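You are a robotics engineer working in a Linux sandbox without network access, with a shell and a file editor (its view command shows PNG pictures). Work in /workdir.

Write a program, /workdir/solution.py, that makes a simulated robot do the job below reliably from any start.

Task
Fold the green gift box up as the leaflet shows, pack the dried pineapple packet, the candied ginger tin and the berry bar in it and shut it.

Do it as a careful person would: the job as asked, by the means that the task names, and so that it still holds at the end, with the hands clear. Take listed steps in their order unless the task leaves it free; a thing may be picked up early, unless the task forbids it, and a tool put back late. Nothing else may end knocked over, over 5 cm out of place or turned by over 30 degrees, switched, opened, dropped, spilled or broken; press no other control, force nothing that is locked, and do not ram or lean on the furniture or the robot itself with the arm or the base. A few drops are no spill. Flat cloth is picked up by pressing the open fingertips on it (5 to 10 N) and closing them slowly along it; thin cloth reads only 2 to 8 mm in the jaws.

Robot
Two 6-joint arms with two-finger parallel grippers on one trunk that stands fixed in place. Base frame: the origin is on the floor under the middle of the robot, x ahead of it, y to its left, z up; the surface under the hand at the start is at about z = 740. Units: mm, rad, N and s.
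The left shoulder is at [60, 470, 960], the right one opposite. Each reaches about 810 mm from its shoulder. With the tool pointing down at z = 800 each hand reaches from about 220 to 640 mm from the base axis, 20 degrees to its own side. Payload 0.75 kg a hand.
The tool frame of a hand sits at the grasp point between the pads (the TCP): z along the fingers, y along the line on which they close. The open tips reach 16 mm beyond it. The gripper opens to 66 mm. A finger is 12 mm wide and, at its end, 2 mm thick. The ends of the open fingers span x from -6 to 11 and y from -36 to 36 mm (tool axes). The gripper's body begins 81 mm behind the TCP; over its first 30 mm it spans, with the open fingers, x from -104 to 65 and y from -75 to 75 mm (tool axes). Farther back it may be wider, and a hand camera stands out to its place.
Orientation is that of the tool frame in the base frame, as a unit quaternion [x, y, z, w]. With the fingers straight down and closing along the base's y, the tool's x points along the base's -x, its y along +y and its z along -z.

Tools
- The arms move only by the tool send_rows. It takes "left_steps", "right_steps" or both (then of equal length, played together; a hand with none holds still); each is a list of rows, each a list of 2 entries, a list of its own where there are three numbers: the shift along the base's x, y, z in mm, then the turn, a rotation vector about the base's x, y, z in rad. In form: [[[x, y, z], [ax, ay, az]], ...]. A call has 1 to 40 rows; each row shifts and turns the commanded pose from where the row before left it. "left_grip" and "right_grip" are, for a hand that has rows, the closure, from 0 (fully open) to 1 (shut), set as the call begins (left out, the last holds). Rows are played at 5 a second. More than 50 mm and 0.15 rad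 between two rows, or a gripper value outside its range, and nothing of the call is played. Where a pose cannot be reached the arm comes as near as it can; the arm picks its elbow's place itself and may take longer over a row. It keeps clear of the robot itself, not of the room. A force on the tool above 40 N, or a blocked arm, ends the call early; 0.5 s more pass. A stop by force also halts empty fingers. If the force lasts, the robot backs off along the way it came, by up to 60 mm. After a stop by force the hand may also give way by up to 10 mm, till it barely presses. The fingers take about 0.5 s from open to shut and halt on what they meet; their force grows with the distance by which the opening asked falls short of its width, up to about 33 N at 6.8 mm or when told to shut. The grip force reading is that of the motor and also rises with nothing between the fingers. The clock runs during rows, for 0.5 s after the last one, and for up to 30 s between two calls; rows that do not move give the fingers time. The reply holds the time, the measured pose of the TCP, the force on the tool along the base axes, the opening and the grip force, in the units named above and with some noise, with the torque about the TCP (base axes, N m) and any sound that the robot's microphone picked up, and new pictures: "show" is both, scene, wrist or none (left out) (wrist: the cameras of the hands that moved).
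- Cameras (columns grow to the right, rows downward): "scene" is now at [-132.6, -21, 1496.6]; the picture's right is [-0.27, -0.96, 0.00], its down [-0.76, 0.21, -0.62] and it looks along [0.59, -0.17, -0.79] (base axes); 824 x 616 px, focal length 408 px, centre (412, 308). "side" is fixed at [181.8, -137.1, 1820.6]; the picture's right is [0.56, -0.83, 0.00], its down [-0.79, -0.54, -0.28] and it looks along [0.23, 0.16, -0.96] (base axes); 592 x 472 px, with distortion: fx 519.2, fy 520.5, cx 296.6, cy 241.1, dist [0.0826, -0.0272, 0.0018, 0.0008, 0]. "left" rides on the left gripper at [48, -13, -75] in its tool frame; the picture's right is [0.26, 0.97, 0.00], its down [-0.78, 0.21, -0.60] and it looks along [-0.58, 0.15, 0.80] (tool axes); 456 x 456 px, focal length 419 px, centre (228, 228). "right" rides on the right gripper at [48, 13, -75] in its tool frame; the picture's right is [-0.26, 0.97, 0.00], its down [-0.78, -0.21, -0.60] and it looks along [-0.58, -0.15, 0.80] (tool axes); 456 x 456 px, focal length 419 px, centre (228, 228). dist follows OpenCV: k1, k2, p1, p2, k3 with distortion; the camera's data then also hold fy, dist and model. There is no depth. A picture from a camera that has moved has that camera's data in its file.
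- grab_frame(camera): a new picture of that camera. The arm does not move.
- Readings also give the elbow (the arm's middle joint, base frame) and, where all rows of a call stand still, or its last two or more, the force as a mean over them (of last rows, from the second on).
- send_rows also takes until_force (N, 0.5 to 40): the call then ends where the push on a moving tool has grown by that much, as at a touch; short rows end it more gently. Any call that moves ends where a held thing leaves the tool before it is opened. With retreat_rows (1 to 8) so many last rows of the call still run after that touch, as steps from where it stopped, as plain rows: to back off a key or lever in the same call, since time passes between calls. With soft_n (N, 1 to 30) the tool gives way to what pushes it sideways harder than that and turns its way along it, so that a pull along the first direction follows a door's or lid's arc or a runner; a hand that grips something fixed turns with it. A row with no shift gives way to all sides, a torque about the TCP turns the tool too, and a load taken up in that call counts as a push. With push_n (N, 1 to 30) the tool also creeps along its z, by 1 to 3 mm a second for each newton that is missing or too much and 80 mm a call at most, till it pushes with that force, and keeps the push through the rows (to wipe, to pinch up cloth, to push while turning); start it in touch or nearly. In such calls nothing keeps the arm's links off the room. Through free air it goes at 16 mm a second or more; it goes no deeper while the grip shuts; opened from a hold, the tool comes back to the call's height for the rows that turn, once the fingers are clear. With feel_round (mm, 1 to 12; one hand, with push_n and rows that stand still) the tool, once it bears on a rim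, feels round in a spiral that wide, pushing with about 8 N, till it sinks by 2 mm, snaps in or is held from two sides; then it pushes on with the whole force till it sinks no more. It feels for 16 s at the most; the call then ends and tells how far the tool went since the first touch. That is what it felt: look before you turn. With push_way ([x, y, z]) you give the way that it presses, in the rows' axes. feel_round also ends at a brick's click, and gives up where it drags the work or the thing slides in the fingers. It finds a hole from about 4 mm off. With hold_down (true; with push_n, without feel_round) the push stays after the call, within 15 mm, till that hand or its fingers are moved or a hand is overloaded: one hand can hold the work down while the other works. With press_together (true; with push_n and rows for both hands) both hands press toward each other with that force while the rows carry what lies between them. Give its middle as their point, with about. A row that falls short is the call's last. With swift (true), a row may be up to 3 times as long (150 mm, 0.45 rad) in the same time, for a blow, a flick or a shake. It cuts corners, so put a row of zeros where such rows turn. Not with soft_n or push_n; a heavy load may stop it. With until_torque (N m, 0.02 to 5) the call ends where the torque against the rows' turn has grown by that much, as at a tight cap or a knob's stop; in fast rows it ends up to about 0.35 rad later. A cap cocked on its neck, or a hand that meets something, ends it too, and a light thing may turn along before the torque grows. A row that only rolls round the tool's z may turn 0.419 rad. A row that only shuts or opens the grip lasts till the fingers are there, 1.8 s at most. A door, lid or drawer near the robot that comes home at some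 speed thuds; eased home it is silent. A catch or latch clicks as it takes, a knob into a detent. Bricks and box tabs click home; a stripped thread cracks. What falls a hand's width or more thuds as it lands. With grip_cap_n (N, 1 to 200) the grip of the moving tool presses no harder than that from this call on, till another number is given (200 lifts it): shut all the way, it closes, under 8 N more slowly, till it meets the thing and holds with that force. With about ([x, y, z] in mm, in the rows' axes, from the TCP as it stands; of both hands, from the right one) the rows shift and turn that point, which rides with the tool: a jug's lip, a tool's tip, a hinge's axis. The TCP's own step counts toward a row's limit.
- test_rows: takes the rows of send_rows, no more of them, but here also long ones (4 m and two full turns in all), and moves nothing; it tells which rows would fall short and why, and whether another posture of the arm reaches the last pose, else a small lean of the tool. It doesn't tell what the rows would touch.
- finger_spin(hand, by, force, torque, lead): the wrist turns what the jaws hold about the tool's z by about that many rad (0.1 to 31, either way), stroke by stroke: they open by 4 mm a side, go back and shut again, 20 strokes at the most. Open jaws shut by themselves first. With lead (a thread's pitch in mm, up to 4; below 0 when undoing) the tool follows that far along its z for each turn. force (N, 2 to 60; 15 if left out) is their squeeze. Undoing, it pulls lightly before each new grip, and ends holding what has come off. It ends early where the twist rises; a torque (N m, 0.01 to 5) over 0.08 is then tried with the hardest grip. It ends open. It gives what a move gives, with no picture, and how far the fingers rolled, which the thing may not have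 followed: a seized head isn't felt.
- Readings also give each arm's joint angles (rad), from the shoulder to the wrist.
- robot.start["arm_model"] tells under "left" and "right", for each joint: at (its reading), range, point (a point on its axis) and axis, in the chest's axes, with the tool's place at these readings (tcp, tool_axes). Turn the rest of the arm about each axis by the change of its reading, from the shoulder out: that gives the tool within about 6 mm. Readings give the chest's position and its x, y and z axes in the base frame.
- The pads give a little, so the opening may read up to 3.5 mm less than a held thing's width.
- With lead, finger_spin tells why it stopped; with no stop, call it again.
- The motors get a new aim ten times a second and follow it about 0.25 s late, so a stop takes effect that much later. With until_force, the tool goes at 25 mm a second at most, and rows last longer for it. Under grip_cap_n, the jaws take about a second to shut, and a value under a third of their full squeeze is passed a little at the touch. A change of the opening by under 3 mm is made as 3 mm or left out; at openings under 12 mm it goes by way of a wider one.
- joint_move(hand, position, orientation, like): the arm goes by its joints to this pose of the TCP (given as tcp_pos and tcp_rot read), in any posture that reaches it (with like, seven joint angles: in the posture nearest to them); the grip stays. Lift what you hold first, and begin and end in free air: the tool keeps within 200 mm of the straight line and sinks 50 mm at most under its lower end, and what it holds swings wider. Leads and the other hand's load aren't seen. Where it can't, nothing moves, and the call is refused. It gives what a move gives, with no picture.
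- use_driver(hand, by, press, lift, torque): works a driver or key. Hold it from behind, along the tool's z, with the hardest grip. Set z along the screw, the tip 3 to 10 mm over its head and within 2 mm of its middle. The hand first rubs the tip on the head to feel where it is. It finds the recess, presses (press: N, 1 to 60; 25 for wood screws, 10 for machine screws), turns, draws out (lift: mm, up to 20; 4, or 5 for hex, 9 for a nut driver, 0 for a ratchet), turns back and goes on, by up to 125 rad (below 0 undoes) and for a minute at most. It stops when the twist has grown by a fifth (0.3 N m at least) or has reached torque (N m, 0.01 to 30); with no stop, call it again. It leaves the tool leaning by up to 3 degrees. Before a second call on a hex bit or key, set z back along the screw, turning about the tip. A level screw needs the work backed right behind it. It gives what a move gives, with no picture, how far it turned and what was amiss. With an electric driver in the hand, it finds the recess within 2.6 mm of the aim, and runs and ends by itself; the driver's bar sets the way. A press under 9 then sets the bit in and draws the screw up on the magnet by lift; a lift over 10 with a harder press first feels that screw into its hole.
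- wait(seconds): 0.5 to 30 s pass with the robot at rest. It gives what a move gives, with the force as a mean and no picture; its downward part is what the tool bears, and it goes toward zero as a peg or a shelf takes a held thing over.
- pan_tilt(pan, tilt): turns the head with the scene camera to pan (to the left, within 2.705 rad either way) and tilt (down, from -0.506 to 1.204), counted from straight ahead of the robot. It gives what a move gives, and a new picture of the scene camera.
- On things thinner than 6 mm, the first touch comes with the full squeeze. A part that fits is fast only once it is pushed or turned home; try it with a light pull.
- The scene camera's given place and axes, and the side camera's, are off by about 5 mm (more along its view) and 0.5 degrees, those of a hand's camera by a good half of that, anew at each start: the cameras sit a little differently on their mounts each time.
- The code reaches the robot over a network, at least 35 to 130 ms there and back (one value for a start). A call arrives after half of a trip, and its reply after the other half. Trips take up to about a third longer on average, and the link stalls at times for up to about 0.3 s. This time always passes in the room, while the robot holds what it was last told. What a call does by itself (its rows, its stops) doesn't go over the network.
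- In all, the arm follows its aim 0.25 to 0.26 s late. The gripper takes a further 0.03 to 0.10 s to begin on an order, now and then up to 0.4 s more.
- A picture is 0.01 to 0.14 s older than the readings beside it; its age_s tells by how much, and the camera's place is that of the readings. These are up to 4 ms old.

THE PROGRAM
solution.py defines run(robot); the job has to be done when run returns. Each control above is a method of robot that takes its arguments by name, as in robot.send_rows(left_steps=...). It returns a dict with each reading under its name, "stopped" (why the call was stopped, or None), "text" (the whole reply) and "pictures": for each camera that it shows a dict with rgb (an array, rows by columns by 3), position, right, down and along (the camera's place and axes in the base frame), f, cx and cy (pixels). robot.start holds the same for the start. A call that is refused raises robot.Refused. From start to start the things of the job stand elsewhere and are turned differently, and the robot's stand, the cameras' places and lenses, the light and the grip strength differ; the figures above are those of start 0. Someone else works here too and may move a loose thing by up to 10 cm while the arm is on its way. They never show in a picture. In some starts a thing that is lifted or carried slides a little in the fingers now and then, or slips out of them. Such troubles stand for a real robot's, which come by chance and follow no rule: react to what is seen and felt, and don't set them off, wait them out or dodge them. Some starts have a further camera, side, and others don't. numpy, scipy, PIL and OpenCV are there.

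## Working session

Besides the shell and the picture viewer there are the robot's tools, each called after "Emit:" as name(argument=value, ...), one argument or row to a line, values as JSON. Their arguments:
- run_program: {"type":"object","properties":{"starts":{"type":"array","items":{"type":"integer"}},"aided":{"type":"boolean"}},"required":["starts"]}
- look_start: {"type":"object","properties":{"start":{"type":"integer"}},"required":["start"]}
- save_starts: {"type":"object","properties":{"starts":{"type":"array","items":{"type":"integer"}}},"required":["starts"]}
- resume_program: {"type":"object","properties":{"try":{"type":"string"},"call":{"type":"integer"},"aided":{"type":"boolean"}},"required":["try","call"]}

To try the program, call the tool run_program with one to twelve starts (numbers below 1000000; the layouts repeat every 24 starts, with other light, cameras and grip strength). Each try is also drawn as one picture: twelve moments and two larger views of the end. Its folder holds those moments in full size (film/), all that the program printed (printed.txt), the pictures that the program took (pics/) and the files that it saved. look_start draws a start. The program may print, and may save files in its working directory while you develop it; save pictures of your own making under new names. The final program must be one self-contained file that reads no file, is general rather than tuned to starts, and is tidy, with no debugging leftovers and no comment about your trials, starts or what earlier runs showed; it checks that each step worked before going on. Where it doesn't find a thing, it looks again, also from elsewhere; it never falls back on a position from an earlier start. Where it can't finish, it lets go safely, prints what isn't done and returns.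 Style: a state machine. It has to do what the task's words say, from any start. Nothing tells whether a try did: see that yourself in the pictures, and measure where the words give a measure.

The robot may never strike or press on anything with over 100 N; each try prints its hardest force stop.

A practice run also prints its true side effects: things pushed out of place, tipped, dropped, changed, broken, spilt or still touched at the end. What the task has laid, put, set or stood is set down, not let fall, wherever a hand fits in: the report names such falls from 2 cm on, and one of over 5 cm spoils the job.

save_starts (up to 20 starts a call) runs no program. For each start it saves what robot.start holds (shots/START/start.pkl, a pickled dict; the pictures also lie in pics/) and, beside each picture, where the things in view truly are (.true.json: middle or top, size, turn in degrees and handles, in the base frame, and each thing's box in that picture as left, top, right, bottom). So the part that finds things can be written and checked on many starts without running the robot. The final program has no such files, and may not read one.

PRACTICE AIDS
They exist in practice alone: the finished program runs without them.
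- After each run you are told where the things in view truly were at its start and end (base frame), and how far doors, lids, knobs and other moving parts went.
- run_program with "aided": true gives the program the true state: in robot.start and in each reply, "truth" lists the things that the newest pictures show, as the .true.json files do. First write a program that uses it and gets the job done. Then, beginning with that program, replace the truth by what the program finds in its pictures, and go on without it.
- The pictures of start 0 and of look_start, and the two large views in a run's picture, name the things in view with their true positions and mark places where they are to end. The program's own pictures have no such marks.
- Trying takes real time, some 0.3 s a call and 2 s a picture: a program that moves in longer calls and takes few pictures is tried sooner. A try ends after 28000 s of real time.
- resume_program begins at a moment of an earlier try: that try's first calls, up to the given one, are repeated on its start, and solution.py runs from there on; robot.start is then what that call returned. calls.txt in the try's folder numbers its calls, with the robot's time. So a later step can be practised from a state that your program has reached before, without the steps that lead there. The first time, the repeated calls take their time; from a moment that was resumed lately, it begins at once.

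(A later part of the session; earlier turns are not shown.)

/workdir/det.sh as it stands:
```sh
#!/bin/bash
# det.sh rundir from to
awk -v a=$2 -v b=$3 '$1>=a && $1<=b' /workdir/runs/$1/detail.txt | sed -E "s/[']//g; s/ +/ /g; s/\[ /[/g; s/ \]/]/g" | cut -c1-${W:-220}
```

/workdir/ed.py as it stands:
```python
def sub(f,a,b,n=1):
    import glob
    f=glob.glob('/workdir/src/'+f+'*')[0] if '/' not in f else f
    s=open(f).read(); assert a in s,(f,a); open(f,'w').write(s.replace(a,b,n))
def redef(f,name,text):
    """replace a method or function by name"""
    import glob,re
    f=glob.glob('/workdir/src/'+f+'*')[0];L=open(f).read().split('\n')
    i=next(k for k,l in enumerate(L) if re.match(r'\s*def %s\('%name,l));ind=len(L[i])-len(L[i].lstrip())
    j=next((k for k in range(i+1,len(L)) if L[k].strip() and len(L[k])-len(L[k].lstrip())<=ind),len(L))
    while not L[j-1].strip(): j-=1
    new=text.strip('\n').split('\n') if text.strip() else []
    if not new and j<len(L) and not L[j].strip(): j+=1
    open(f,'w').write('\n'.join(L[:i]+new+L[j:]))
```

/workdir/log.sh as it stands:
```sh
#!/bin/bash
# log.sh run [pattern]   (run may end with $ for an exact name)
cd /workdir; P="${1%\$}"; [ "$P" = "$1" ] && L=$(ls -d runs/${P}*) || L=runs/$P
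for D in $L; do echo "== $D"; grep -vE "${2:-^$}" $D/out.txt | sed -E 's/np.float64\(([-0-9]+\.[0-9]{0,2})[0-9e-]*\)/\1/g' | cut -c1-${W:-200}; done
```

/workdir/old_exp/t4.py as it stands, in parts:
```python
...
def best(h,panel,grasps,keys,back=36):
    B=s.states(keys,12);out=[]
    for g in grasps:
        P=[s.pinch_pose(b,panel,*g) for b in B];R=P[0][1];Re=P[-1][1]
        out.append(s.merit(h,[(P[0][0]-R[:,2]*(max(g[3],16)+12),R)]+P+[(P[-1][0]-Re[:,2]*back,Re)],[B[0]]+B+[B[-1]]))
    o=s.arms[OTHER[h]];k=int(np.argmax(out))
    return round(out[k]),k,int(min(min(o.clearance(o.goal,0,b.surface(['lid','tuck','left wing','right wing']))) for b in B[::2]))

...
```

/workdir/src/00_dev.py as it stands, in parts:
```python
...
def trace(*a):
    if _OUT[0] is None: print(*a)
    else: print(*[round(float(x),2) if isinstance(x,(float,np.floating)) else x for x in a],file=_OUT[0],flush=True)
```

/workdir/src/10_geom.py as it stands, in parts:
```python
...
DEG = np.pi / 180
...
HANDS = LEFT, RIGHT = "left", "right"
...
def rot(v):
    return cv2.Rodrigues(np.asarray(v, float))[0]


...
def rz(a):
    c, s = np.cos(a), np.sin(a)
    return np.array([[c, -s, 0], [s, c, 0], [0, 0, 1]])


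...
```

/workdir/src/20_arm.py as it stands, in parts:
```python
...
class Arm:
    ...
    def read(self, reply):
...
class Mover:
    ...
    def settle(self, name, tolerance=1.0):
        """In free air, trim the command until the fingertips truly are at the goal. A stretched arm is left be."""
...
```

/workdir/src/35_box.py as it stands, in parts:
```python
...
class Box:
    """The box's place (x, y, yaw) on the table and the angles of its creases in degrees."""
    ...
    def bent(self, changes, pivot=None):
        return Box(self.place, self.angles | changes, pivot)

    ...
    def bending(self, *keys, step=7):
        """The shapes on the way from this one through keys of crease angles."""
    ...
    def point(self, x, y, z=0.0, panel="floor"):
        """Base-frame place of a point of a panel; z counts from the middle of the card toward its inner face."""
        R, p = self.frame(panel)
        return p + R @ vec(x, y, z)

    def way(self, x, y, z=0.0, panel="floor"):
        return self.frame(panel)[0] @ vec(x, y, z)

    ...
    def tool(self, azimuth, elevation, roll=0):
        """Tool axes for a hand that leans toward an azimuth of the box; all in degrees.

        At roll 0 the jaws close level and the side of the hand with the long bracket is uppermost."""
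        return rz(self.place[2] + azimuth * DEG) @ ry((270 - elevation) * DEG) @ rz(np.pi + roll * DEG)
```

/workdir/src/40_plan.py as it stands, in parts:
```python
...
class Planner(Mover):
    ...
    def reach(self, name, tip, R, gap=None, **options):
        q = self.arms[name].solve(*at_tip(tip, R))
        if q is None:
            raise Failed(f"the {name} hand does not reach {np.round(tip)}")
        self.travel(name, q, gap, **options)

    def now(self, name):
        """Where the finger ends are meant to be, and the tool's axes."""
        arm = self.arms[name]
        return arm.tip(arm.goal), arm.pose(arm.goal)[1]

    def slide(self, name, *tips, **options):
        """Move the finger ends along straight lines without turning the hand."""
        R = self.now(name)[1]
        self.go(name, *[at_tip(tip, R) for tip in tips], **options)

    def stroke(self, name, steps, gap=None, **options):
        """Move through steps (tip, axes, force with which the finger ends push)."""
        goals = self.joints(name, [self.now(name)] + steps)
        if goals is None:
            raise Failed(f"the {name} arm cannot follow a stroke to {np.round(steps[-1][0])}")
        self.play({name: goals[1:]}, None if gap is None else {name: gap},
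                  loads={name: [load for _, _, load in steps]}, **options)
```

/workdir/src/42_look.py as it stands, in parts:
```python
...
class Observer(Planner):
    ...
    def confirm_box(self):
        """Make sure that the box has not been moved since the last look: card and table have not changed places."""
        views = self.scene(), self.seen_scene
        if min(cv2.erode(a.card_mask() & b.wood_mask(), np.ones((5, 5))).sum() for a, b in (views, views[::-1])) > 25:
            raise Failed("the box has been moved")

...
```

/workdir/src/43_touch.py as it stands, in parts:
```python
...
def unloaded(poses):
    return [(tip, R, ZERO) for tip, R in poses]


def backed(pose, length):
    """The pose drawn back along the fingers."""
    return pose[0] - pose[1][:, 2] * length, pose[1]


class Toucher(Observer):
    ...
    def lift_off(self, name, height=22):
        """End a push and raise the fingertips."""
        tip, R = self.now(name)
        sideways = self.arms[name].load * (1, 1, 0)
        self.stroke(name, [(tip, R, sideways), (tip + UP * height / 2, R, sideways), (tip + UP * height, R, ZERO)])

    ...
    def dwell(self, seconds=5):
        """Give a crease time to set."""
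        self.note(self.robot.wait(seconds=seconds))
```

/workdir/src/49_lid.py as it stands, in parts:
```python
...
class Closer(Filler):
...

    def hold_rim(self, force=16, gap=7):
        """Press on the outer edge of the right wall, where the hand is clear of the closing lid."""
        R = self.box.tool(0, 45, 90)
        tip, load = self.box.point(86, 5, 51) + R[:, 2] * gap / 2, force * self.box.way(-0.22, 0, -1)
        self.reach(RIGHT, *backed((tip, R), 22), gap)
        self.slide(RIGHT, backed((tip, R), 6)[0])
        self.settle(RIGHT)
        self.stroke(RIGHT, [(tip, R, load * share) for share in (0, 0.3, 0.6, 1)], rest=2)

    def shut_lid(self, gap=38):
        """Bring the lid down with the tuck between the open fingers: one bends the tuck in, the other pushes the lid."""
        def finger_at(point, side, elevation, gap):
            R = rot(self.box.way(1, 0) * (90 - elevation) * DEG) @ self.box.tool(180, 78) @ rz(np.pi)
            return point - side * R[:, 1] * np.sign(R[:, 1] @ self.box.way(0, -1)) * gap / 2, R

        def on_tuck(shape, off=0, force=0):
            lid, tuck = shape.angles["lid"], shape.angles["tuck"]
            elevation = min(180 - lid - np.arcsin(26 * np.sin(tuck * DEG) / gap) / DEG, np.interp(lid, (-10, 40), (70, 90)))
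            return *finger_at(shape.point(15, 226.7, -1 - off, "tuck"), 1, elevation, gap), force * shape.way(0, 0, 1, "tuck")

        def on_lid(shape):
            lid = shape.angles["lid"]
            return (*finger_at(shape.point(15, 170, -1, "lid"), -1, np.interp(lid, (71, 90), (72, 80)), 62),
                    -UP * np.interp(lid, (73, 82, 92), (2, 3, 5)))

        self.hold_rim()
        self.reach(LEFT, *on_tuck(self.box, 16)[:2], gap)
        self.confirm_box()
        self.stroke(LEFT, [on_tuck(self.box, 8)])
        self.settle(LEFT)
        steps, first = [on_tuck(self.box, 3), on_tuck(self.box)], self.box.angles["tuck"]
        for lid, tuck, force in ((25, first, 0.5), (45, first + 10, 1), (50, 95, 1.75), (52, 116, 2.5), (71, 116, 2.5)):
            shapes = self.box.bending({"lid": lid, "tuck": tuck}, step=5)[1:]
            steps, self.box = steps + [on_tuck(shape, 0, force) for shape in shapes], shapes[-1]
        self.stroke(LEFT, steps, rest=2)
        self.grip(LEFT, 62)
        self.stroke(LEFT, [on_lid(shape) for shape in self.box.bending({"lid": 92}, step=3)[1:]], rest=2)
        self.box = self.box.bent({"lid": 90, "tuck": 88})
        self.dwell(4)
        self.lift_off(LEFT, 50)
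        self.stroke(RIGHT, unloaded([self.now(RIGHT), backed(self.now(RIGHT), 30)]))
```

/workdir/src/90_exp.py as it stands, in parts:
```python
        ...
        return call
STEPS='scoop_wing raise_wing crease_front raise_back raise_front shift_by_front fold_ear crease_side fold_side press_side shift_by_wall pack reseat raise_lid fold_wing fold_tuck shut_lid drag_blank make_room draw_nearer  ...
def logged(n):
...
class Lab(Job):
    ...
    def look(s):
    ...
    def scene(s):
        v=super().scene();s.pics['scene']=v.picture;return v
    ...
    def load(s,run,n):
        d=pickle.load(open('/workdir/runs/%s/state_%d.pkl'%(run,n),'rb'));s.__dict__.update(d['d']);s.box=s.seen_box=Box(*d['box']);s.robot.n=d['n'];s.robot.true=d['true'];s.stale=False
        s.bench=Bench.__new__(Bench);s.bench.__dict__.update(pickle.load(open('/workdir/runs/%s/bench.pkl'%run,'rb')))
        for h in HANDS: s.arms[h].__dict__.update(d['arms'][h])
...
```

```bash
cd /workdir && python3 - <<'E'
exec(open('/workdir/ed.py').read())
redef('49','hold_rim','''
    def hold_rim(self, force=15, gap=6):
        """Press on the outer edge of the right wall, where the hand is clear of the closing lid."""
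        R = self.box.tool(0, 45, 90)
        tip, load = self.box.point(85.5, 5, 51) + R[:, 2] * gap / 2, force * self.box.way(-0.36, 0, -1)
        self.reach(RIGHT, *backed((tip, R), 22), gap)
        self.confirm_box()
        self.slide(RIGHT, backed((tip, R), 6)[0])
        self.settle(RIGHT)
        self.stroke(RIGHT, [(tip, R, load * share) for share in (0, 0.3, 0.6, 1)], rest=2)
''')
redef('49','shut_lid','''
    def shut_lid(self, gap=38):
        """Bring the lid down with the tuck between the open fingers: one bends the tuck in, the other pushes the lid."""
        def finger_at(point, side, elevation):
            R = rot(self.box.way(1, 0) * (90 - elevation) * DEG) @ self.box.tool(180, 78) @ rz(np.pi)
            return point - side * R[:, 1] * np.sign(R[:, 1] @ self.box.way(0, -1)) * gap / 2, R

        def on_tuck(shape, off=0):
            lid, tuck = shape.angles["lid"], shape.angles["tuck"]
            elevation = min(180 - lid - np.arcsin(26 * np.sin(tuck * DEG) / gap) / DEG, np.interp(lid, (-10, 40), (70, 90)))
            return (*finger_at(shape.point(0, 226.7, -1 - off, "tuck"), 1, elevation),
                    np.interp(lid, (10, 50, 70), (0, 1.5, 3)) * shape.way(0, 0, 1, "lid"))

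        def on_lid(shape):
            y, elevation, force = (np.interp(shape.angles["lid"], (71, 74, 79, 92), values)
                                   for values in ((160.6, 165, 177, 177), (71, 78, 86, 88), (3, 3.5, 4, 6)))
            return *finger_at(shape.point(0, y, -1, "lid"), -1, elevation), force * shape.way(0, 0, 1, "lid")

        self.hold_rim()
        self.reach(LEFT, *on_tuck(self.box, 16)[:2], gap)
        self.stroke(LEFT, unloaded([on_tuck(self.box, 8)[:2]]))
        self.settle(LEFT)
        steps, first = [on_tuck(self.box, 3), on_tuck(self.box)], self.box.angles["tuck"]
        for lid, tuck in ((25, first), (45, first + 10), (50, 95), (53, 114), (71, 114)):
            shapes = self.box.bending({"lid": max(lid, self.box.angles["lid"]), "tuck": tuck}, step=5)[1:]
            steps, self.box = steps + [on_tuck(shape) for shape in shapes], shapes[-1]
        self.stroke(LEFT, steps, rest=2)
        tip, R, load = steps[-1]
        lag = np.clip(tip - self.arms[LEFT].tip(), -6, 6)
        self.stroke(LEFT, [(tip + lag, R, load)], rest=2)
        self.stroke(LEFT, [(tip + lag * (1, 1, 0), R, load) for tip, R, load in
                           map(on_lid, self.box.bending({"lid": 92}, step=2)[1:])], rest=2)
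        self.box = self.box.bent({"lid": 90, "tuck": 88})
        self.dwell(4)
        self.lift_off(LEFT, 50)
        self.stroke(RIGHT, unloaded([self.now(RIGHT), backed(self.now(RIGHT), 30)]))
''')
sub('90',"s.box=s.seen_box=Box(*d['box']);s.robot.n","s.box=s.seen_box=Box(*d['box']);s.seen_scene=s.scene();s.seen_after=s.reply;s.robot.n")
E
cat > /tmp/e_auto.py <<'E'
def auto(s,cands):
    q=s.arms[LEFT].q;best=None
    t=next(t for t in s.robot.start['truth'] if t['name']=='green gift box')
    for run,n in cands:
        d=pickle.load(open('/workdir/runs/%s/state_%d.pkl'%(run,n),'rb'))
        e=sum(abs(d['arms'][h]['q']-s.arms[h].q).sum() for h in HANDS)
        if best is None or e<best[0]: best=e,run,n
    s.load(*best[1:]);trace('loaded',best)
E
cat /tmp/e_auto.py - <<'E' | ./mk.sh
def exp(s):
    auto(s,[('084_start0',720),('084_start3',626),('084_start9',632),('084_start18',821)]);s.shut_lid();s.look()
E
cat > f.sh <<'E'
#!/bin/bash
W=400 /workdir/det.sh $1 ${2:-0} ${3:-9999} | sed -E 's/(lFE|lBE|rFE|rBE|lO|rO|lT|lI|rT|rI)=[-0-9]+ ?//g; s/\[[a-z_]+, [a-z_]+, ([a-z_]+)\]/\1/' | cut -c1-170
E
chmod +x f.sh
```

```text
(no output)
```

Emit:
resume_program(
  try="084_start0",
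  call=720,
  aided=true,
)

```text
start 0: the program ran to its end; ended at 1814 s after 14 calls; force stops 0; side effects: giftbox lid is still touched; giftbox flap is still touched; giftbox right side is still touched; giftbox right roll is still touched; picture: runs/085_start0/film.png
truly, at the start (base frame, mm): green gift box middle [401.0, -179.0, 741.0], turned 171.0 degrees; dried pineapple packet middle [274.0, 81.0, 753.0], turned 158.0 degrees; green gift box inside top [400.0, -183.0, 742.0], turned 171.0 degrees; candied ginger tin middle [413.0, 166.0, 753.0], turned -12.0 degrees; berry bar middle [552.0, 23.0, 750.0], turned 62.0 degrees; green gift box back wall middle [388.0, -254.0, 741.0], turned to -0.0 degrees (shut 90.0, open 0.0); green gift box lid middle [376.0, -328.0, 741.0], turned to -0.0 degrees (shut 90.0, open 0.0); green gift box left back ear middle [493.0, -269.0, 741.0], turned to 0.0 degrees (shut 90.0, open 0.0); green gift box left lid wing middle [471.0, -345.0, 741.0], turned to 0.0 degrees (shut 90.0, open 0.0); green gift box tuck flap middle [365.0, -398.0, 741.0], turned to -0.0 degrees (shut 90.0, open 0.0); green gift box left outer wall middle [510.0, -197.0, 741.0], turned to -0.0 degrees (shut 90.0, open 0.0); green gift box right lid wing middle [282.0, -314.0, 741.0], turned to 0.0 degrees (shut 90.0, open 0.0); green gift box right back ear middle [285.0, -235.0, 741.0], turned to 0.0 degrees (shut 90.0, open 0.0); green gift box left wall top middle [537.0, -201.0, 741.0], turned to -0.0 degrees (shut 90.0, open 0.0); chard marker middle [365.0, 275.0, 775.0], turned -90.0 degrees; green gift box left inner wall middle [564.0, -206.0, 741.0], turned to -0.0 degrees (shut 90.0, open 0.0)
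truly, at the end (base frame, mm): green gift box middle [370.0, 45.0, 741.0], turned -91.0 degrees; dried pineapple packet middle [372.0, 38.0, 755.0], turned 89.0 degrees; green gift box inside top [374.0, 45.0, 742.0], turned -91.0 degrees; candied ginger tin middle [372.0, -7.0, 755.0], turned 123.0 degrees; berry bar middle [372.0, 83.0, 752.0], turned -92.0 degrees; green gift box right wall top middle [368.0, -38.0, 791.0], turned to 96.3 degrees (shut 90.0, open 0.0); green gift box right lid wing middle [364.0, -33.0, 796.0], turned to 88.4 degrees (shut 90.0, open 0.0); green gift box tuck flap middle [323.0, 46.0, 813.0], turned to 95.2 degrees (shut 90.0, open 0.0); green gift box right outer wall middle [368.0, -41.0, 766.0], turned to 90.2 degrees (shut 90.0, open 0.0); green gift box right inner wall middle [368.0, -36.0, 766.0], turned to 83.1 degrees (shut 90.0, open 0.0); green gift box lid middle [375.0, 45.0, 812.0], turned to 63.6 degrees (shut 90.0, open 0.0); green gift box right back ear middle [397.0, -39.0, 764.0], turned to 89.7 degrees (shut 90.0, open 0.0); green gift box right front ear middle [339.0, -38.0, 765.0], turned to 89.7 degrees (shut 90.0, open 0.0); green gift box front wall middle [319.0, 46.0, 766.0], turned to 89.3 degrees (shut 90.0, open 0.0); green gift box left lid wing middle [368.0, 123.0, 796.0], turned to 87.9 degrees (shut 90.0, open 0.0); green gift box left wall top middle [372.0, 129.0, 791.0], turned to 95.4 degrees (shut 90.0, open 0.0)
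truly, parts that move: green gift box back wall turns from 90 (shut) to 0 (open) degrees: -0 at the start, -3.4 to 140 on the way, 89.3 at the end; green gift box lid turns from 90 (shut) to 0 (open) degrees: -0 at the start, -140 to 66.2 on the way, 63.6 at the end; green gift box left back ear turns from 90 (shut) to 0 (open) degrees: 0 at the start, -5 to 151.1 on the way, 89.4 at the end; green gift box left lid wing turns from 90 (shut) to 0 (open) degrees: 0 at the start, -0.7 to 147.2 on the way, 87.9 at the end; green gift box tuck flap turns from 90 (shut) to 0 (open) degrees: -0 at the start, -20.7 to 126.5 on the way, 95.2 at the end; green gift box left outer wall turns from 90 (shut) to 0 (open) degrees: -0 at the start, -0.8 to 90.5 on the way, 89.5 at the end; green gift box right lid wing turns from 90 (shut) to 0 (open) degrees: 0 at the start, 0 to 150.3 on the way, 88.4 at the end; green gift box right back ear turns from 90 (shut) to 0 (open) degrees: 0 at the start, -5 to 152.7 on the way, 89.7 at the end
```

```bash
cd /workdir; ./f.sh 085_start0; ./log.sh 085
```

```text
721 travel r [98.9 5. 65.2] is [98.8 6.8 66.] gap 5.7 F [2. -1. 1.] ~371,44,741/-91/0 F=90 B=89 Lid=-17 Tk=71 lW=85 rW=87 
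723 slide r [87.6 5. 53.9] is [88.8 7.2 54.4] gap 5.7 F [3. -1. 2.] ~371,44,741/-91/0 F=90 B=89 Lid=-17 Tk=71 rW=87 
724 settle r [87.6 5. 53.9] is [87.7 5.8 52.9] gap 5.7 F [2. -3. 2.] ~371,44,741/-91/0 F=90 B=89 Lid=-17 Tk=71 rW=87 
725 hold_rim r [83.4 5. 49.6] is [85.1 4.6 47.8] gap 7.4 F [3. 3. 18.] ~370,44,741/-91/0 F=90 B=89 Lid=-17 Tk=71 rW=87 
726 travel l [0. 89.9 181.7] is [-3. 88.7 181.7] gap 37.9 F [-3. -3. -1.] ~370,45,741/-91/0 F=90 B=89 Lid=-17 Tk=71 lW=85 rW=87 
727 shut_lid l [-0. 85.2 175.2] is [-3.1 84. 175.2] gap 37.9 F [4. 4. -0.] ~370,45,741/-91/0 F=90 B=89 Lid=-17 Tk=71 lW=85 rW=87 
728 settle l [-0. 85.2 175.2] is [-0.6 85.7 175.9] gap 37.9 F [-4. -3. -1.] ~370,45,741/-91/0 F=90 B=89 Lid=-17 Tk=71 lW=85 rW=87 
729 shut_lid l [-0. -20.8 69.3] is [2.9 -28.5 75.3] gap 38.4 F [2. -0. 4.] ~370,45,741/-91/0 F=90 Lid=64 Tk=100 lW=88 rW=89 
730 shut_lid l [-2.8 -14.9 63.4] is [5.4 -25.6 73.6] gap 39.3 F [-5. -6. 14.] ~370,45,741/-91/0 F=92 Lid=66 Tk=102 lW=88 rW=89 
731 shut_lid l [-2.8 -35.2 53.3] is [3.2 -29.2 78.3] gap 37.9 F [1. 1. 3.] ~370,45,741/-91/0 F=88 Lid=63 Tk=102 lW=88 rW=88 
== runs/085_start0
loaded (0.00, '084_start0', 720)
STEP shut_lid call 720
   TEXT 731 stopped in row 4 (left hand): the held thing left the tool; the commanded pose is now the measured one
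FAILED a move fell short: stopped in row 4 (left hand): the held thing left the tool; the commanded pose is now the measured one ['shut_lid', 'stroke', 'play', 'play', 'send']
ABORT Stopped('a move fell short: stopped in row 4 (left hand): the held thing left the tool; the commanded pose is now the measured one') [('exp', 2601), ('wrapped', 2512), ('shut_lid', 2295), ('stro
END calls 733 real 17 cpu 1
```

```bash
cd /workdir; ls; wc -l src/*; cat src/49_lid.py
```

```text
__pycache__
dbg.py
det.sh
dev
dry.py
dryall.sh
drymap.py
ds.py
ed.py
ev.py
f.sh
last.sh
lay.py
layouts.pkl
lib.py
log.sh
mk.sh
mont.py
mp.py
off.py
old_exp
pics
runs
shots
show.py
solution.py
src
src_old
start0
t6.py
t7.py
t8.py
v
     7 src/00_dev.py
    75 src/10_geom.py
   321 src/20_arm.py
   271 src/30_flat.py
   147 src/32_things.py
   121 src/35_box.py
   221 src/37_fit.py
   128 src/40_plan.py
   157 src/42_look.py
   129 src/43_touch.py
   158 src/44_goods.py
   107 src/46_align.py
   267 src/47_fold.py
    96 src/48_pack.py
    95 src/49_lid.py
   176 src/50_job.py
   115 src/90_exp.py
  2591 total


# ---------------------------------------------------------------- the lid

class Closer(Filler):
    """Folds the lid's flaps and shuts the box."""

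    def raise_lid(self):
        """Swing the lid, which hangs out backward, upright with a finger behind it."""
        def behind(shape, off=0, x=60, force=0):
            angle = shape.angles["lid"]
            R = shape.tool(np.interp(angle, (-80, 0), (0, -5)), np.interp(angle, (-80, 0), (22, 28)))
            tip = shape.point(x, 170, -np.interp(angle, (-80, -40, 0), (19, 17, 8)) - off, "lid")
            return tip, R, force * shape.way(0, 0, 1, "lid")

        up = self.box.bending({"lid": 15}, step=8)
        down = up[-1].bending({"lid": -15}, step=8)
        self.hold_wall(LEFT, 45, 8)
        self.reach(RIGHT, *behind(up[0], 6, 100)[:2], 0)
        self.stroke(RIGHT, [behind(up[0], 6, 80), behind(up[0], 6)] + [behind(shape, force=1.5) for shape in up], rest=4)
        self.stroke(RIGHT, [behind(shape) for shape in down] + [behind(down[-1], 5, x) for x in (80, 105)])
        self.box = self.box.bent({"lid": -11})
        self.leave(LEFT, 45)

    def bend_flap(self, name, panel, pinches, there, back):
        """Pinch a flap of the lid, take it through the keys there, let its crease set, and come back through the others."""
        there = self.box.bending(*there)
        back = there[-1].bending(*back)
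        holder = self.swept(OTHER[name], [self.on_wall(self.box, OTHER[name], 45, 8)], 8)
        pinch = self.best_pinch(name, panel, pinches, there + back, holder)
        self.hold_wall(OTHER[name], 45, 8)
        self.take(name, self.box.pinch(panel, *pinch), 30)
        self.follow(name, panel, pinch, there)
        self.dwell(4)
        self.follow(name, panel, pinch, back)
        self.leave(name, 36)
        self.leave(OTHER[name], 45)

    def fold_wing(self, name):
        g, wing = SIGN[name], name + " wing"
        pinches = [(107.5 * g, 170, (-g * np.cos(pitch * DEG), -np.sin(pitch * DEG)), 0, flip)
                   for pitch in (60, 70, 80, 90) for flip in (1, -1)]
        self.bend_flap(name, wing, pinches, [{"lid": 0}, {wing: 158}], [{wing: 92}])
        self.box = self.box.bent({"lid": -11, wing: 86})

    def fold_tuck(self):
        pinches = [(-42, 245, (slant, -1), 18, flip) for slant in (0, 0.15, 0.3, 0.5) for flip in (1, -1)]
        self.bend_flap(LEFT, "tuck", pinches, [{"lid": -10, "tuck": 30}, {"lid": -72, "tuck": 125}],
                       [{"lid": -45, "tuck": 85}, {"lid": -15, "tuck": 70}])

    def hold_rim(self, force=15, gap=6):
        """Press on the outer edge of the right wall, where the hand is clear of the closing lid."""
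        R = self.box.tool(0, 45, 90)
        tip, load = self.box.point(85.5, 5, 51) + R[:, 2] * gap / 2, force * self.box.way(-0.36, 0, -1)
        self.reach(RIGHT, *backed((tip, R), 22), gap)
        self.confirm_box()
        self.slide(RIGHT, backed((tip, R), 6)[0])
        self.settle(RIGHT)
        self.stroke(RIGHT, [(tip, R, load * share) for share in (0, 0.3, 0.6, 1)], rest=2)

    def shut_lid(self, gap=38):
        """Bring the lid down with the tuck between the open fingers: one bends the tuck in, the other pushes the lid."""
        def finger_at(point, side, elevation):
            R = rot(self.box.way(1, 0) * (90 - elevation) * DEG) @ self.box.tool(180, 78) @ rz(np.pi)
            return point - side * R[:, 1] * np.sign(R[:, 1] @ self.box.way(0, -1)) * gap / 2, R

        def on_tuck(shape, off=0):
            lid, tuck = shape.angles["lid"], shape.angles["tuck"]
            elevation = min(180 - lid - np.arcsin(26 * np.sin(tuck * DEG) / gap) / DEG, np.interp(lid, (-10, 40), (70, 90)))
            return (*finger_at(shape.point(0, 226.7, -1 - off, "tuck"), 1, elevation),
                    np.interp(lid, (10, 50, 70), (0, 1.5, 3)) * shape.way(0, 0, 1, "lid"))

        def on_lid(shape):
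            y, elevation, force = (np.interp(shape.angles["lid"], (71, 74, 79, 92), values)
                                   for values in ((160.6, 165, 177, 177), (71, 78, 86, 88), (3, 3.5, 4, 6)))
            return *finger_at(shape.point(0, y, -1, "lid"), -1, elevation), force * shape.way(0, 0, 1, "lid")

        self.hold_rim()
        self.reach(LEFT, *on_tuck(self.box, 16)[:2], gap)
        self.stroke(LEFT, unloaded([on_tuck(self.box, 8)[:2]]))
        self.settle(LEFT)
        steps, first = [on_tuck(self.box, 3), on_tuck(self.box)], self.box.angles["tuck"]
        for lid, tuck in ((25, first), (45, first + 10), (50, 95), (53, 114), (71, 114)):
            shapes = self.box.bending({"lid": max(lid, self.box.angles["lid"]), "tuck": tuck}, step=5)[1:]
            steps, self.box = steps + [on_tuck(shape) for shape in shapes], shapes[-1]
        self.stroke(LEFT, steps, rest=2)
        tip, R, load = steps[-1]
        lag = np.clip(tip - self.arms[LEFT].tip(), -6, 6)
        self.stroke(LEFT, [(tip + lag, R, load)], rest=2)
        self.stroke(LEFT, [(tip + lag * (1, 1, 0), R, load) for tip, R, load in
                           map(on_lid, self.box.bending({"lid": 92}, step=2)[1:])], rest=2)
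        self.box = self.box.bent({"lid": 90, "tuck": 88})
        self.dwell(4)
        self.lift_off(LEFT, 50)
        self.stroke(RIGHT, unloaded([self.now(RIGHT), backed(self.now(RIGHT), 30)]))
```

```bash
cd /workdir; cat src/50_job.py src/90_exp.py; cat mk.sh f.sh det.sh log.sh; cat /tmp/e_auto.py
```

```text
# ---------------------------------------------------------------- the state machine

class Job(Closer):
    """Each state looks at the work, then either does one step and stays, or passes on to the state it returns."""

    VISITS = 20  # to one state, before the job is given up

    def __init__(self, robot):
        super().__init__(robot)
        self.failed = False  # whether the last step failed

    def astray(self, stage, distance, turn):
        """Whether the box is off its place for a stage. After a failed step, less is allowed."""
        miss, share = self.stage(stage) - self.box.place, 0.4 if self.failed else 1
        return np.linalg.norm(miss[:2]) > distance * share or abs(wrap(miss[2])) > turn * share * DEG

    def survey(self):
        """find the box, the goods and what else stands on the table"""
        for name in HANDS:
            self.synchronise(name)
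        self.park(*HANDS)
        scene = self.see_blank()
        found = {name: find_good(scene, name, (450, 50), 330) for name in SIZE}
        self.goods = {name: place for name, (score, place) in found.items() if score > GOOD_SCORE}
        self.bench = Bench([scene], self.box.place, self.goods)
        views = [scene] + self.calibrate_arm(LEFT) + self.calibrate_arm(RIGHT)
        self.bench = Bench(views, self.box.place, self.goods)
        views += [self.view_from_above(LEFT, spot) for spot in ((340, 330), (480, 330), (400, 170))]
        self.bench = Bench(views, self.box.place, self.goods)
        for name in SIZE:
            self.see_good(name)
        self.bench = Bench(views, self.box.place, self.goods)
        return self.align

    def align_step(self):
        """Clear the way or drag the blank on. Tells whether there was anything to do."""
        legs = self.route() if self.astray("flat", 12, 3) else [[self.box.place]]
        places = [place for leg in legs for place in leg]
        in_the_way = self.in_the_way(places)
        if in_the_way:
            self.make_room(in_the_way, places)
        elif len(places) > 1:
            self.drag_blank(legs[0])
        return bool(in_the_way) or len(places) > 1

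    def align(self):
        """bring the flat box to the work place"""
        self.find_unsure()
        self.park(*HANDS)
        self.see_blank()
        if self.align_step():
            return self.align
        for name in HANDS:
            self.calibrate_arm(name)
        return self.front_and_back

    def front_and_back(self):
        """fold the front and back walls up"""
        angles = self.look()
        if angles["front"] > 72 and angles["back"] > 62:
            return self.ears
        if angles["back"] < 40 and self.astray("flat", 25, 8):
            self.align_step()
        elif angles["back"] > 62:
            self.raise_front()
        elif angles[WING] < 17:
            self.scoop_wing()
        elif angles[WING] < 48:
            self.raise_wing()
        elif angles["front"] < 15:
            self.crease_front()
        else:
            self.raise_back()
        return self.front_and_back

    def next_ear(self):
        """The first ear that is not folded in yet."""
        ears = [(name, wall) for name in (RIGHT, LEFT) for wall in ("back", "front")]
        return next((ear for ear in ears if self.box.angles["%s %s ear" % ear] < 74), None)

    def ears(self):
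        """fold the four ears in"""
        self.look()
        if self.astray("walls", 22, 7):
            self.shift_by_front()
        elif self.next_ear():
            self.fold_ear(*self.next_ear())
        else:
            return self.sides
        return self.ears

    def stands(self, name):
        """Whether a side wall stays rolled over by itself."""
        angles = self.box.angles
        return angles[name + " outer"] > 78 and angles[name + " top"] + angles[name + " inner"] > 150

    def sides(self):
        """fold the side walls over the ears"""
        angles = self.look()
        self.locked &= {name for name in HANDS if self.stands(name)}
        name = next((name for name in (RIGHT, LEFT) if name not in self.locked), None)
        if name is None:
            return self.fill
        clicks = self.clicks
        if self.stands(name):
            self.press_side(name)
            self.locked.add(name)
        elif self.astray("walls", 22, 7):
            self.shift_by_front()
        elif angles[name + " outer"] < 14:
            self.crease_side(name)
        else:
            self.fold_side(name)
        if self.clicks > clicks:
            self.locked.add(name)
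        return self.sides

    def fill(self):
        """pack the goods"""
        self.look()
        self.see_packed()
        self.find_unsure()
        missing = [name for name in SIZE if name not in self.packed]
        if not missing and not self.misplaced():
            return self.lid
        if self.astray("fill", 20, 8):
            self.shift_by_wall("fill")
        elif self.misplaced():
            self.reseat(self.misplaced())
        else:
            self.pack(missing[0])
        return self.fill

    def lid(self):
        """fold the lid's flaps and shut the box"""
        angles = self.look()
        if angles["lid"] > 84:
            return None
        if self.astray("lid", 14, 6):
            self.shift_by_wall("lid")
        elif angles["lid"] < -30:
            self.raise_lid()
        elif angles["right wing"] < 79:
            self.fold_wing(RIGHT)
        elif angles["left wing"] < 79:
            self.fold_wing(LEFT)
        elif angles["tuck"] < 50:
            self.fold_tuck()
        else:
            self.shut_lid()
        return self.lid

    def free_hands(self):
        """Set down what is being carried, let go of the card and draw both hands back."""
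        if self.in_hand:
            self.put_back()
        for name in HANDS:
            with contextlib.suppress(Failed):
                if self.arms[name].tip()[2] < TABLE + 200:
                    self.leave(name, 45, OPEN * (self.arms[name].gap > 0.35))

    def run(self):
        state, visits = self.survey, collections.Counter()
        while state is not None:
            visits[state] += 1
            if visits[state] > self.VISITS:
                print("Not done: could not", state.__doc__)
                return
            try:
                state, self.failed = state(), False
            except Failed as trouble:
                print("Trying again:", trouble)
                self.failed = True
                self.free_hands()


# ---- experiment helpers
import traceback, os
TRUE={'front wall':'front','back wall':'back','lid':'lid','tuck flap':'tuck'}
SHORT={'front':'F','back':'B','lid':'Lid','tuck':'Tk'}
for s_ in HANDS:
    for a_,b_,c_ in (('front ear','front ear','FE'),('back ear','back ear','BE'),('outer wall','outer','O'),('wall top','top','T'),('inner wall','inner','I'),('lid wing','wing','W')):
        TRUE[s_+' '+a_]=s_+' '+b_;SHORT[s_+' '+b_]=s_[0]+c_
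def angle_text(A,m=1.5): return ' '.join('%s=%.0f'%(SHORT[n],A[n]) for n in CREASES if abs(A.get(n,0))>m)
def truth_text(r):
    T=r.get('truth',[])
    return ' '.join(['~%d,%d,%d/%d/%d'%(*t['centre'],t['yaw'],t['tilt']) for t in T if t['name']=='green gift box']+[angle_text({TRUE[t['name'][15:]]:t['now'] for t in T if t['name'].startswith('green gift box') and 'now' in t})])
def good_name(n): return next((g for g,k in ((PACKET,'pineapple'),(TIN,'ginger'),(BAR,'berry')) if k in n),None)
class Spy:
    def __init__(s,robot): s.robot=robot; s.start=robot.start; s.Refused=robot.Refused; s.n=0; s.last=robot.start; s.keys=set(robot.start)|{'left_mean force','right_mean force'}; s.true={t['name']:t for t in robot.start.get('truth',[])}; s.job=None
    def __getattr__(s,name):
        f=getattr(s.robot,name)
        def call(**k):
            r=f(**k); s.last=r; s.n+=1
            for t in r.get('truth',[]): s.true[t['name']]=t
            for line in r['text'].split('\n'):
                if line.split(':')[0] not in s.keys and 'joints allow' not in line and 'stops so far' not in line and name!='grab_frame': trace('   TEXT',s.n,line[:160])
            if name=='send_rows' and s.job is not None:
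                j=s.job
                for h in HANDS:
                    if h+'_steps' in k:
                        a=j.arms[h];a.read(r);B=(lambda p:np.round(j.box.local(p)+(0,0,CARD/2),1)) if j.box is not None else np.round
                        print(s.n,[f.name for f in traceback.extract_stack()[:-1] if f.name not in('send','play','stroke','go','call','wrapped','run','exp','<module>')][-3:],h[0],B(a.tip(a.goal)),'is',B(a.tip()),'gap',a.gap,'F',np.round(rz(-j.box.place[2])@a.force) if j.box is not None else '',truth_text(r),file=j.detail,flush=True)
            return r
        return call
STEPS='scoop_wing raise_wing crease_front raise_back raise_front shift_by_front fold_ear crease_side fold_side press_side shift_by_wall pack reseat raise_lid fold_wing fold_tuck shut_lid drag_blank make_room draw_nearer free_hands calibrate_arm'.split()
def logged(n):
    def wrapped(s,*a,**k):
        trace('STEP',n,*[x for x in a if isinstance(x,str)],'call',s.robot.n);s.step=n+' '+' '.join(x for x in a if isinstance(x,str));s.stale=True
        try: return getattr(super(Lab,s),n)(*a,**k)
        except Failed as e:
            trace('FAILED',e,[f.name for f in traceback.extract_tb(e.__traceback__)][1:]);s.fails+=1
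            if s.fails>s.max_fails: raise KeyboardInterrupt
            raise
    return wrapped
class Lab(Job):
    max_fails=3;until=None;use_truth=True
    def __init__(s,robot):
        _OUT[0]=open('out.txt','w');s.detail=open('detail.txt','w'); super().__init__(Spy(robot)); s.robot.job=s; s.shots=[];s.pics={}; s.gauge=None; s.step='';s.stale=True;s.fails=0;s.k=0
    def play(s,goals,gaps=None,*a,**k):
        if s.box is not None:
            for h,g in goals.items():
                o=s.arms[OTHER[h]];A=s.arms[h];gap=(gaps or {}).get(h,A.gap);os_=o.surface();th=s.things()
                w={'hands':min(min(A.clearance(q,gap,os_)) for q in g[::2]),'fixed':min(A.headroom(q) for q in g),'things':min(A.clearance(q,gap,th)[0] for q in g[::2])}
                w={n:round(x) for n,x in w.items() if x<5}
                if w: trace('   NEAR',s.robot.n+1,h,w)
        super().play(goals,gaps,*a,**k)
    def true_place(s):
        t=s.robot.true['green gift box'];return vec(t['centre'][0],t['centre'][1],t['yaw']*DEG)
    def true_box(s):
        return Box(s.true_place()+s.gauge,{TRUE[n[15:]]:t['now'] for n,t in s.robot.true.items() if n.startswith('green gift box') and 'now' in t})
    def true_goods(s):
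        return {good_name(n):np.r_[np.array(t['centre'][:2])+s.gauge[:2],t['centre'][2],t.get('yaw',0),t.get('tilt',0)] for n,t in s.robot.true.items() if good_name(n) and 'centre' in t}
    def see_blank(s):
        v=super().see_blank()
        if 'green gift box' in s.robot.true:
            s.gauge=s.box.place-s.true_place();s.gauge[2]=wrap(s.gauge[2]);trace('blank',s.box.place[:2],round(s.box.place[2]/DEG,1),'gauge',s.gauge[:2],round(s.gauge[2]/DEG,1))
        return v
    def align(s):
        if s.box is not None and s.bench is not None: s.keep()
        return super().align()
    def see_good(s,name):
        p=super().see_good(name);trace('  good',name,p[:2],round(p[2]/DEG),'true',s.true_goods().get(name) if s.gauge is not None else '');return p
    def record(s,kind,pics,guess,before):
        s.shots.append(dict(kind=kind,step=s.step,n=s.robot.n,pics={c:pics[c] for c in ('scene',LEFT,RIGHT) if c in pics},true=dict(s.robot.true),gauge=s.gauge,guess=(guess.place,guess.angles),before=(before.place,before.angles),locked=set(s.locked),fit=(s.box.place,s.box.angles),arms={h:dict(a.__dict__) for h,a in s.arms.items()},goods=dict(s.goods),packed=dict(s.packed)))
    def look(s):
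        if s.reply is s.seen_after: return s.box.angles
        guess,before=s.box,s.seen_box;s.pics={}
        try: super().look()
        finally: s.record('look',s.pics,guess,before);s.pics={}
        extra=''
        if 'truth' in s.robot.last:
            t=s.true_box();A=lambda b:{n:b.angles[n]+b.angles[PANELS[n][0]] if 'inner' in n else b.angles[n] for n in CREASES if 'top' not in n}
            big={n:A(s.box)[n]-A(t)[n] for n in A(t)};d=s.box.place-t.place
            if np.hypot(*d[:2])>2.5 or abs(wrap(d[2]))>1.5*DEG or max(map(abs,big.values()))>5: extra='ERR %.1f %.1f %.1f '%(*d[:2],wrap(d[2])/DEG)+angle_text(big,4)
        trace('LOOK',s.box.place[:2].round(),round(s.box.place[2]/DEG),angle_text(s.box.angles,4),extra,*['%s:%s'%(g[:3],np.round(np.r_[to_local(p[:2],s.box.place),p[2:]])) for g,p in s.true_goods().items() if g in s.packed])
        s.keep()
        if s.until and s.until(s): raise KeyboardInterrupt
        return s.box.angles
    def scene(s):
        v=super().scene();s.pics['scene']=v.picture;return v
    def hand_view(s,name,picture=None):
        v=super().hand_view(name,picture);s.pics.setdefault(name,v.picture);return v
    def keep(s):
        d={k:v for k,v in s.__dict__.items() if k in('goods','packed','gauge','locked','clicks','unsure')}
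        pickle.dump(dict(d=d,arms={h:dict(a.__dict__) for h,a in s.arms.items()},box=(s.box.place,s.box.angles),n=s.robot.n,true=s.robot.true),open('state_%d.pkl'%s.robot.n,'wb'))
        if not os.path.exists('bench.pkl'): pickle.dump(s.bench.__dict__,open('bench.pkl','wb'));trace('holder',s.bench.holder,'true',[t['centre'] for n,t in s.robot.true.items() if 'basil' in n])
    def load(s,run,n):
        d=pickle.load(open('/workdir/runs/%s/state_%d.pkl'%(run,n),'rb'));s.__dict__.update(d['d']);s.box=s.seen_box=Box(*d['box']);s.seen_scene=s.scene();s.seen_after=s.reply;s.robot.n=d['n'];s.robot.true=d['true'];s.stale=False
        s.bench=Bench.__new__(Bench);s.bench.__dict__.update(pickle.load(open('/workdir/runs/%s/bench.pkl'%run,'rb')))
        for h in HANDS: s.arms[h].__dict__.update(d['arms'][h])
    def run_from(s,state):
        s.survey=state;s.run()
    def snap(s,tag,cams=('scene',)):
        for c in cams:
            p=s.robot.grab_frame(camera=c)['pictures'][c];im=p['rgb'][...,::-1]
            if c in('scene','side'):
                u,v=np.int32(View(p).project(s.box.point(0,30,30)));im=cv2.copyMakeBorder(im,200,200,200,200,0)[v+200-114:v+200+114,u+200-114:u+200+114];im=cv2.resize(im,None,fx=2,fy=2,interpolation=cv2.INTER_CUBIC)
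            cv2.imwrite('s%02d_%s.png'%(s.k,tag),cv2.convertScaleAbs(im,alpha=1.35));s.k+=1
for n_ in STEPS: setattr(Lab,n_,logged(n_))
def run(robot):
    if 'left' not in robot.start.get('pictures',{}) or 'right' not in robot.start['pictures']:
        st=pickle.load(open('/workdir/shots/12/start.pkl','rb'));robot.start.update({k:v for k,v in st.items() if k not in robot.start or k=='pictures'})
    s=Lab(robot);t0=time.time()
    try: exp(s)
    except (Exception,KeyboardInterrupt):
        e=sys.exc_info();trace('ABORT',repr(e[1])[:200],[(f.name,f.lineno) for f in traceback.extract_tb(e[2])][1:] if e[0] is not KeyboardInterrupt else '')
    trace('END calls',s.robot.n,'real',round(time.time()-t0),'cpu',round(time.process_time()))
    pickle.dump(s.shots,open('shots.pkl','wb'))
#!/bin/bash
cd /workdir; cat src/[0-5]*.py src/90_exp.py - > solution.py; python3 -m py_compile solution.py
#!/bin/bash
W=400 /workdir/det.sh $1 ${2:-0} ${3:-9999} | sed -E 's/(lFE|lBE|rFE|rBE|lO|rO|lT|lI|rT|rI)=[-0-9]+ ?//g; s/\[[a-z_]+, [a-z_]+, ([a-z_]+)\]/\1/' | cut -c1-170
#!/bin/bash
# det.sh rundir from to
awk -v a=$2 -v b=$3 '$1>=a && $1<=b' /workdir/runs/$1/detail.txt | sed -E "s/[']//g; s/ +/ /g; s/\[ /[/g; s/ \]/]/g" | cut -c1-${W:-220}
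#!/bin/bash
# log.sh run [pattern]   (run may end with $ for an exact name)
cd /workdir; P="${1%\$}"; [ "$P" = "$1" ] && L=$(ls -d runs/${P}*) || L=runs/$P
for D in $L; do echo "== $D"; grep -vE "${2:-^$}" $D/out.txt | sed -E 's/np.float64\(([-0-9]+\.[0-9]{0,2})[0-9e-]*\)/\1/g' | cut -c1-${W:-200}; done
def auto(s,cands):
    q=s.arms[LEFT].q;best=None
    t=next(t for t in s.robot.start['truth'] if t['name']=='green gift box')
    for run,n in cands:
        d=pickle.load(open('/workdir/runs/%s/state_%d.pkl'%(run,n),'rb'))
        e=sum(abs(d['arms'][h]['q']-s.arms[h].q).sum() for h in HANDS)
        if best is None or e<best[0]: best=e,run,n
    s.load(*best[1:]);trace('loaded',best)
```

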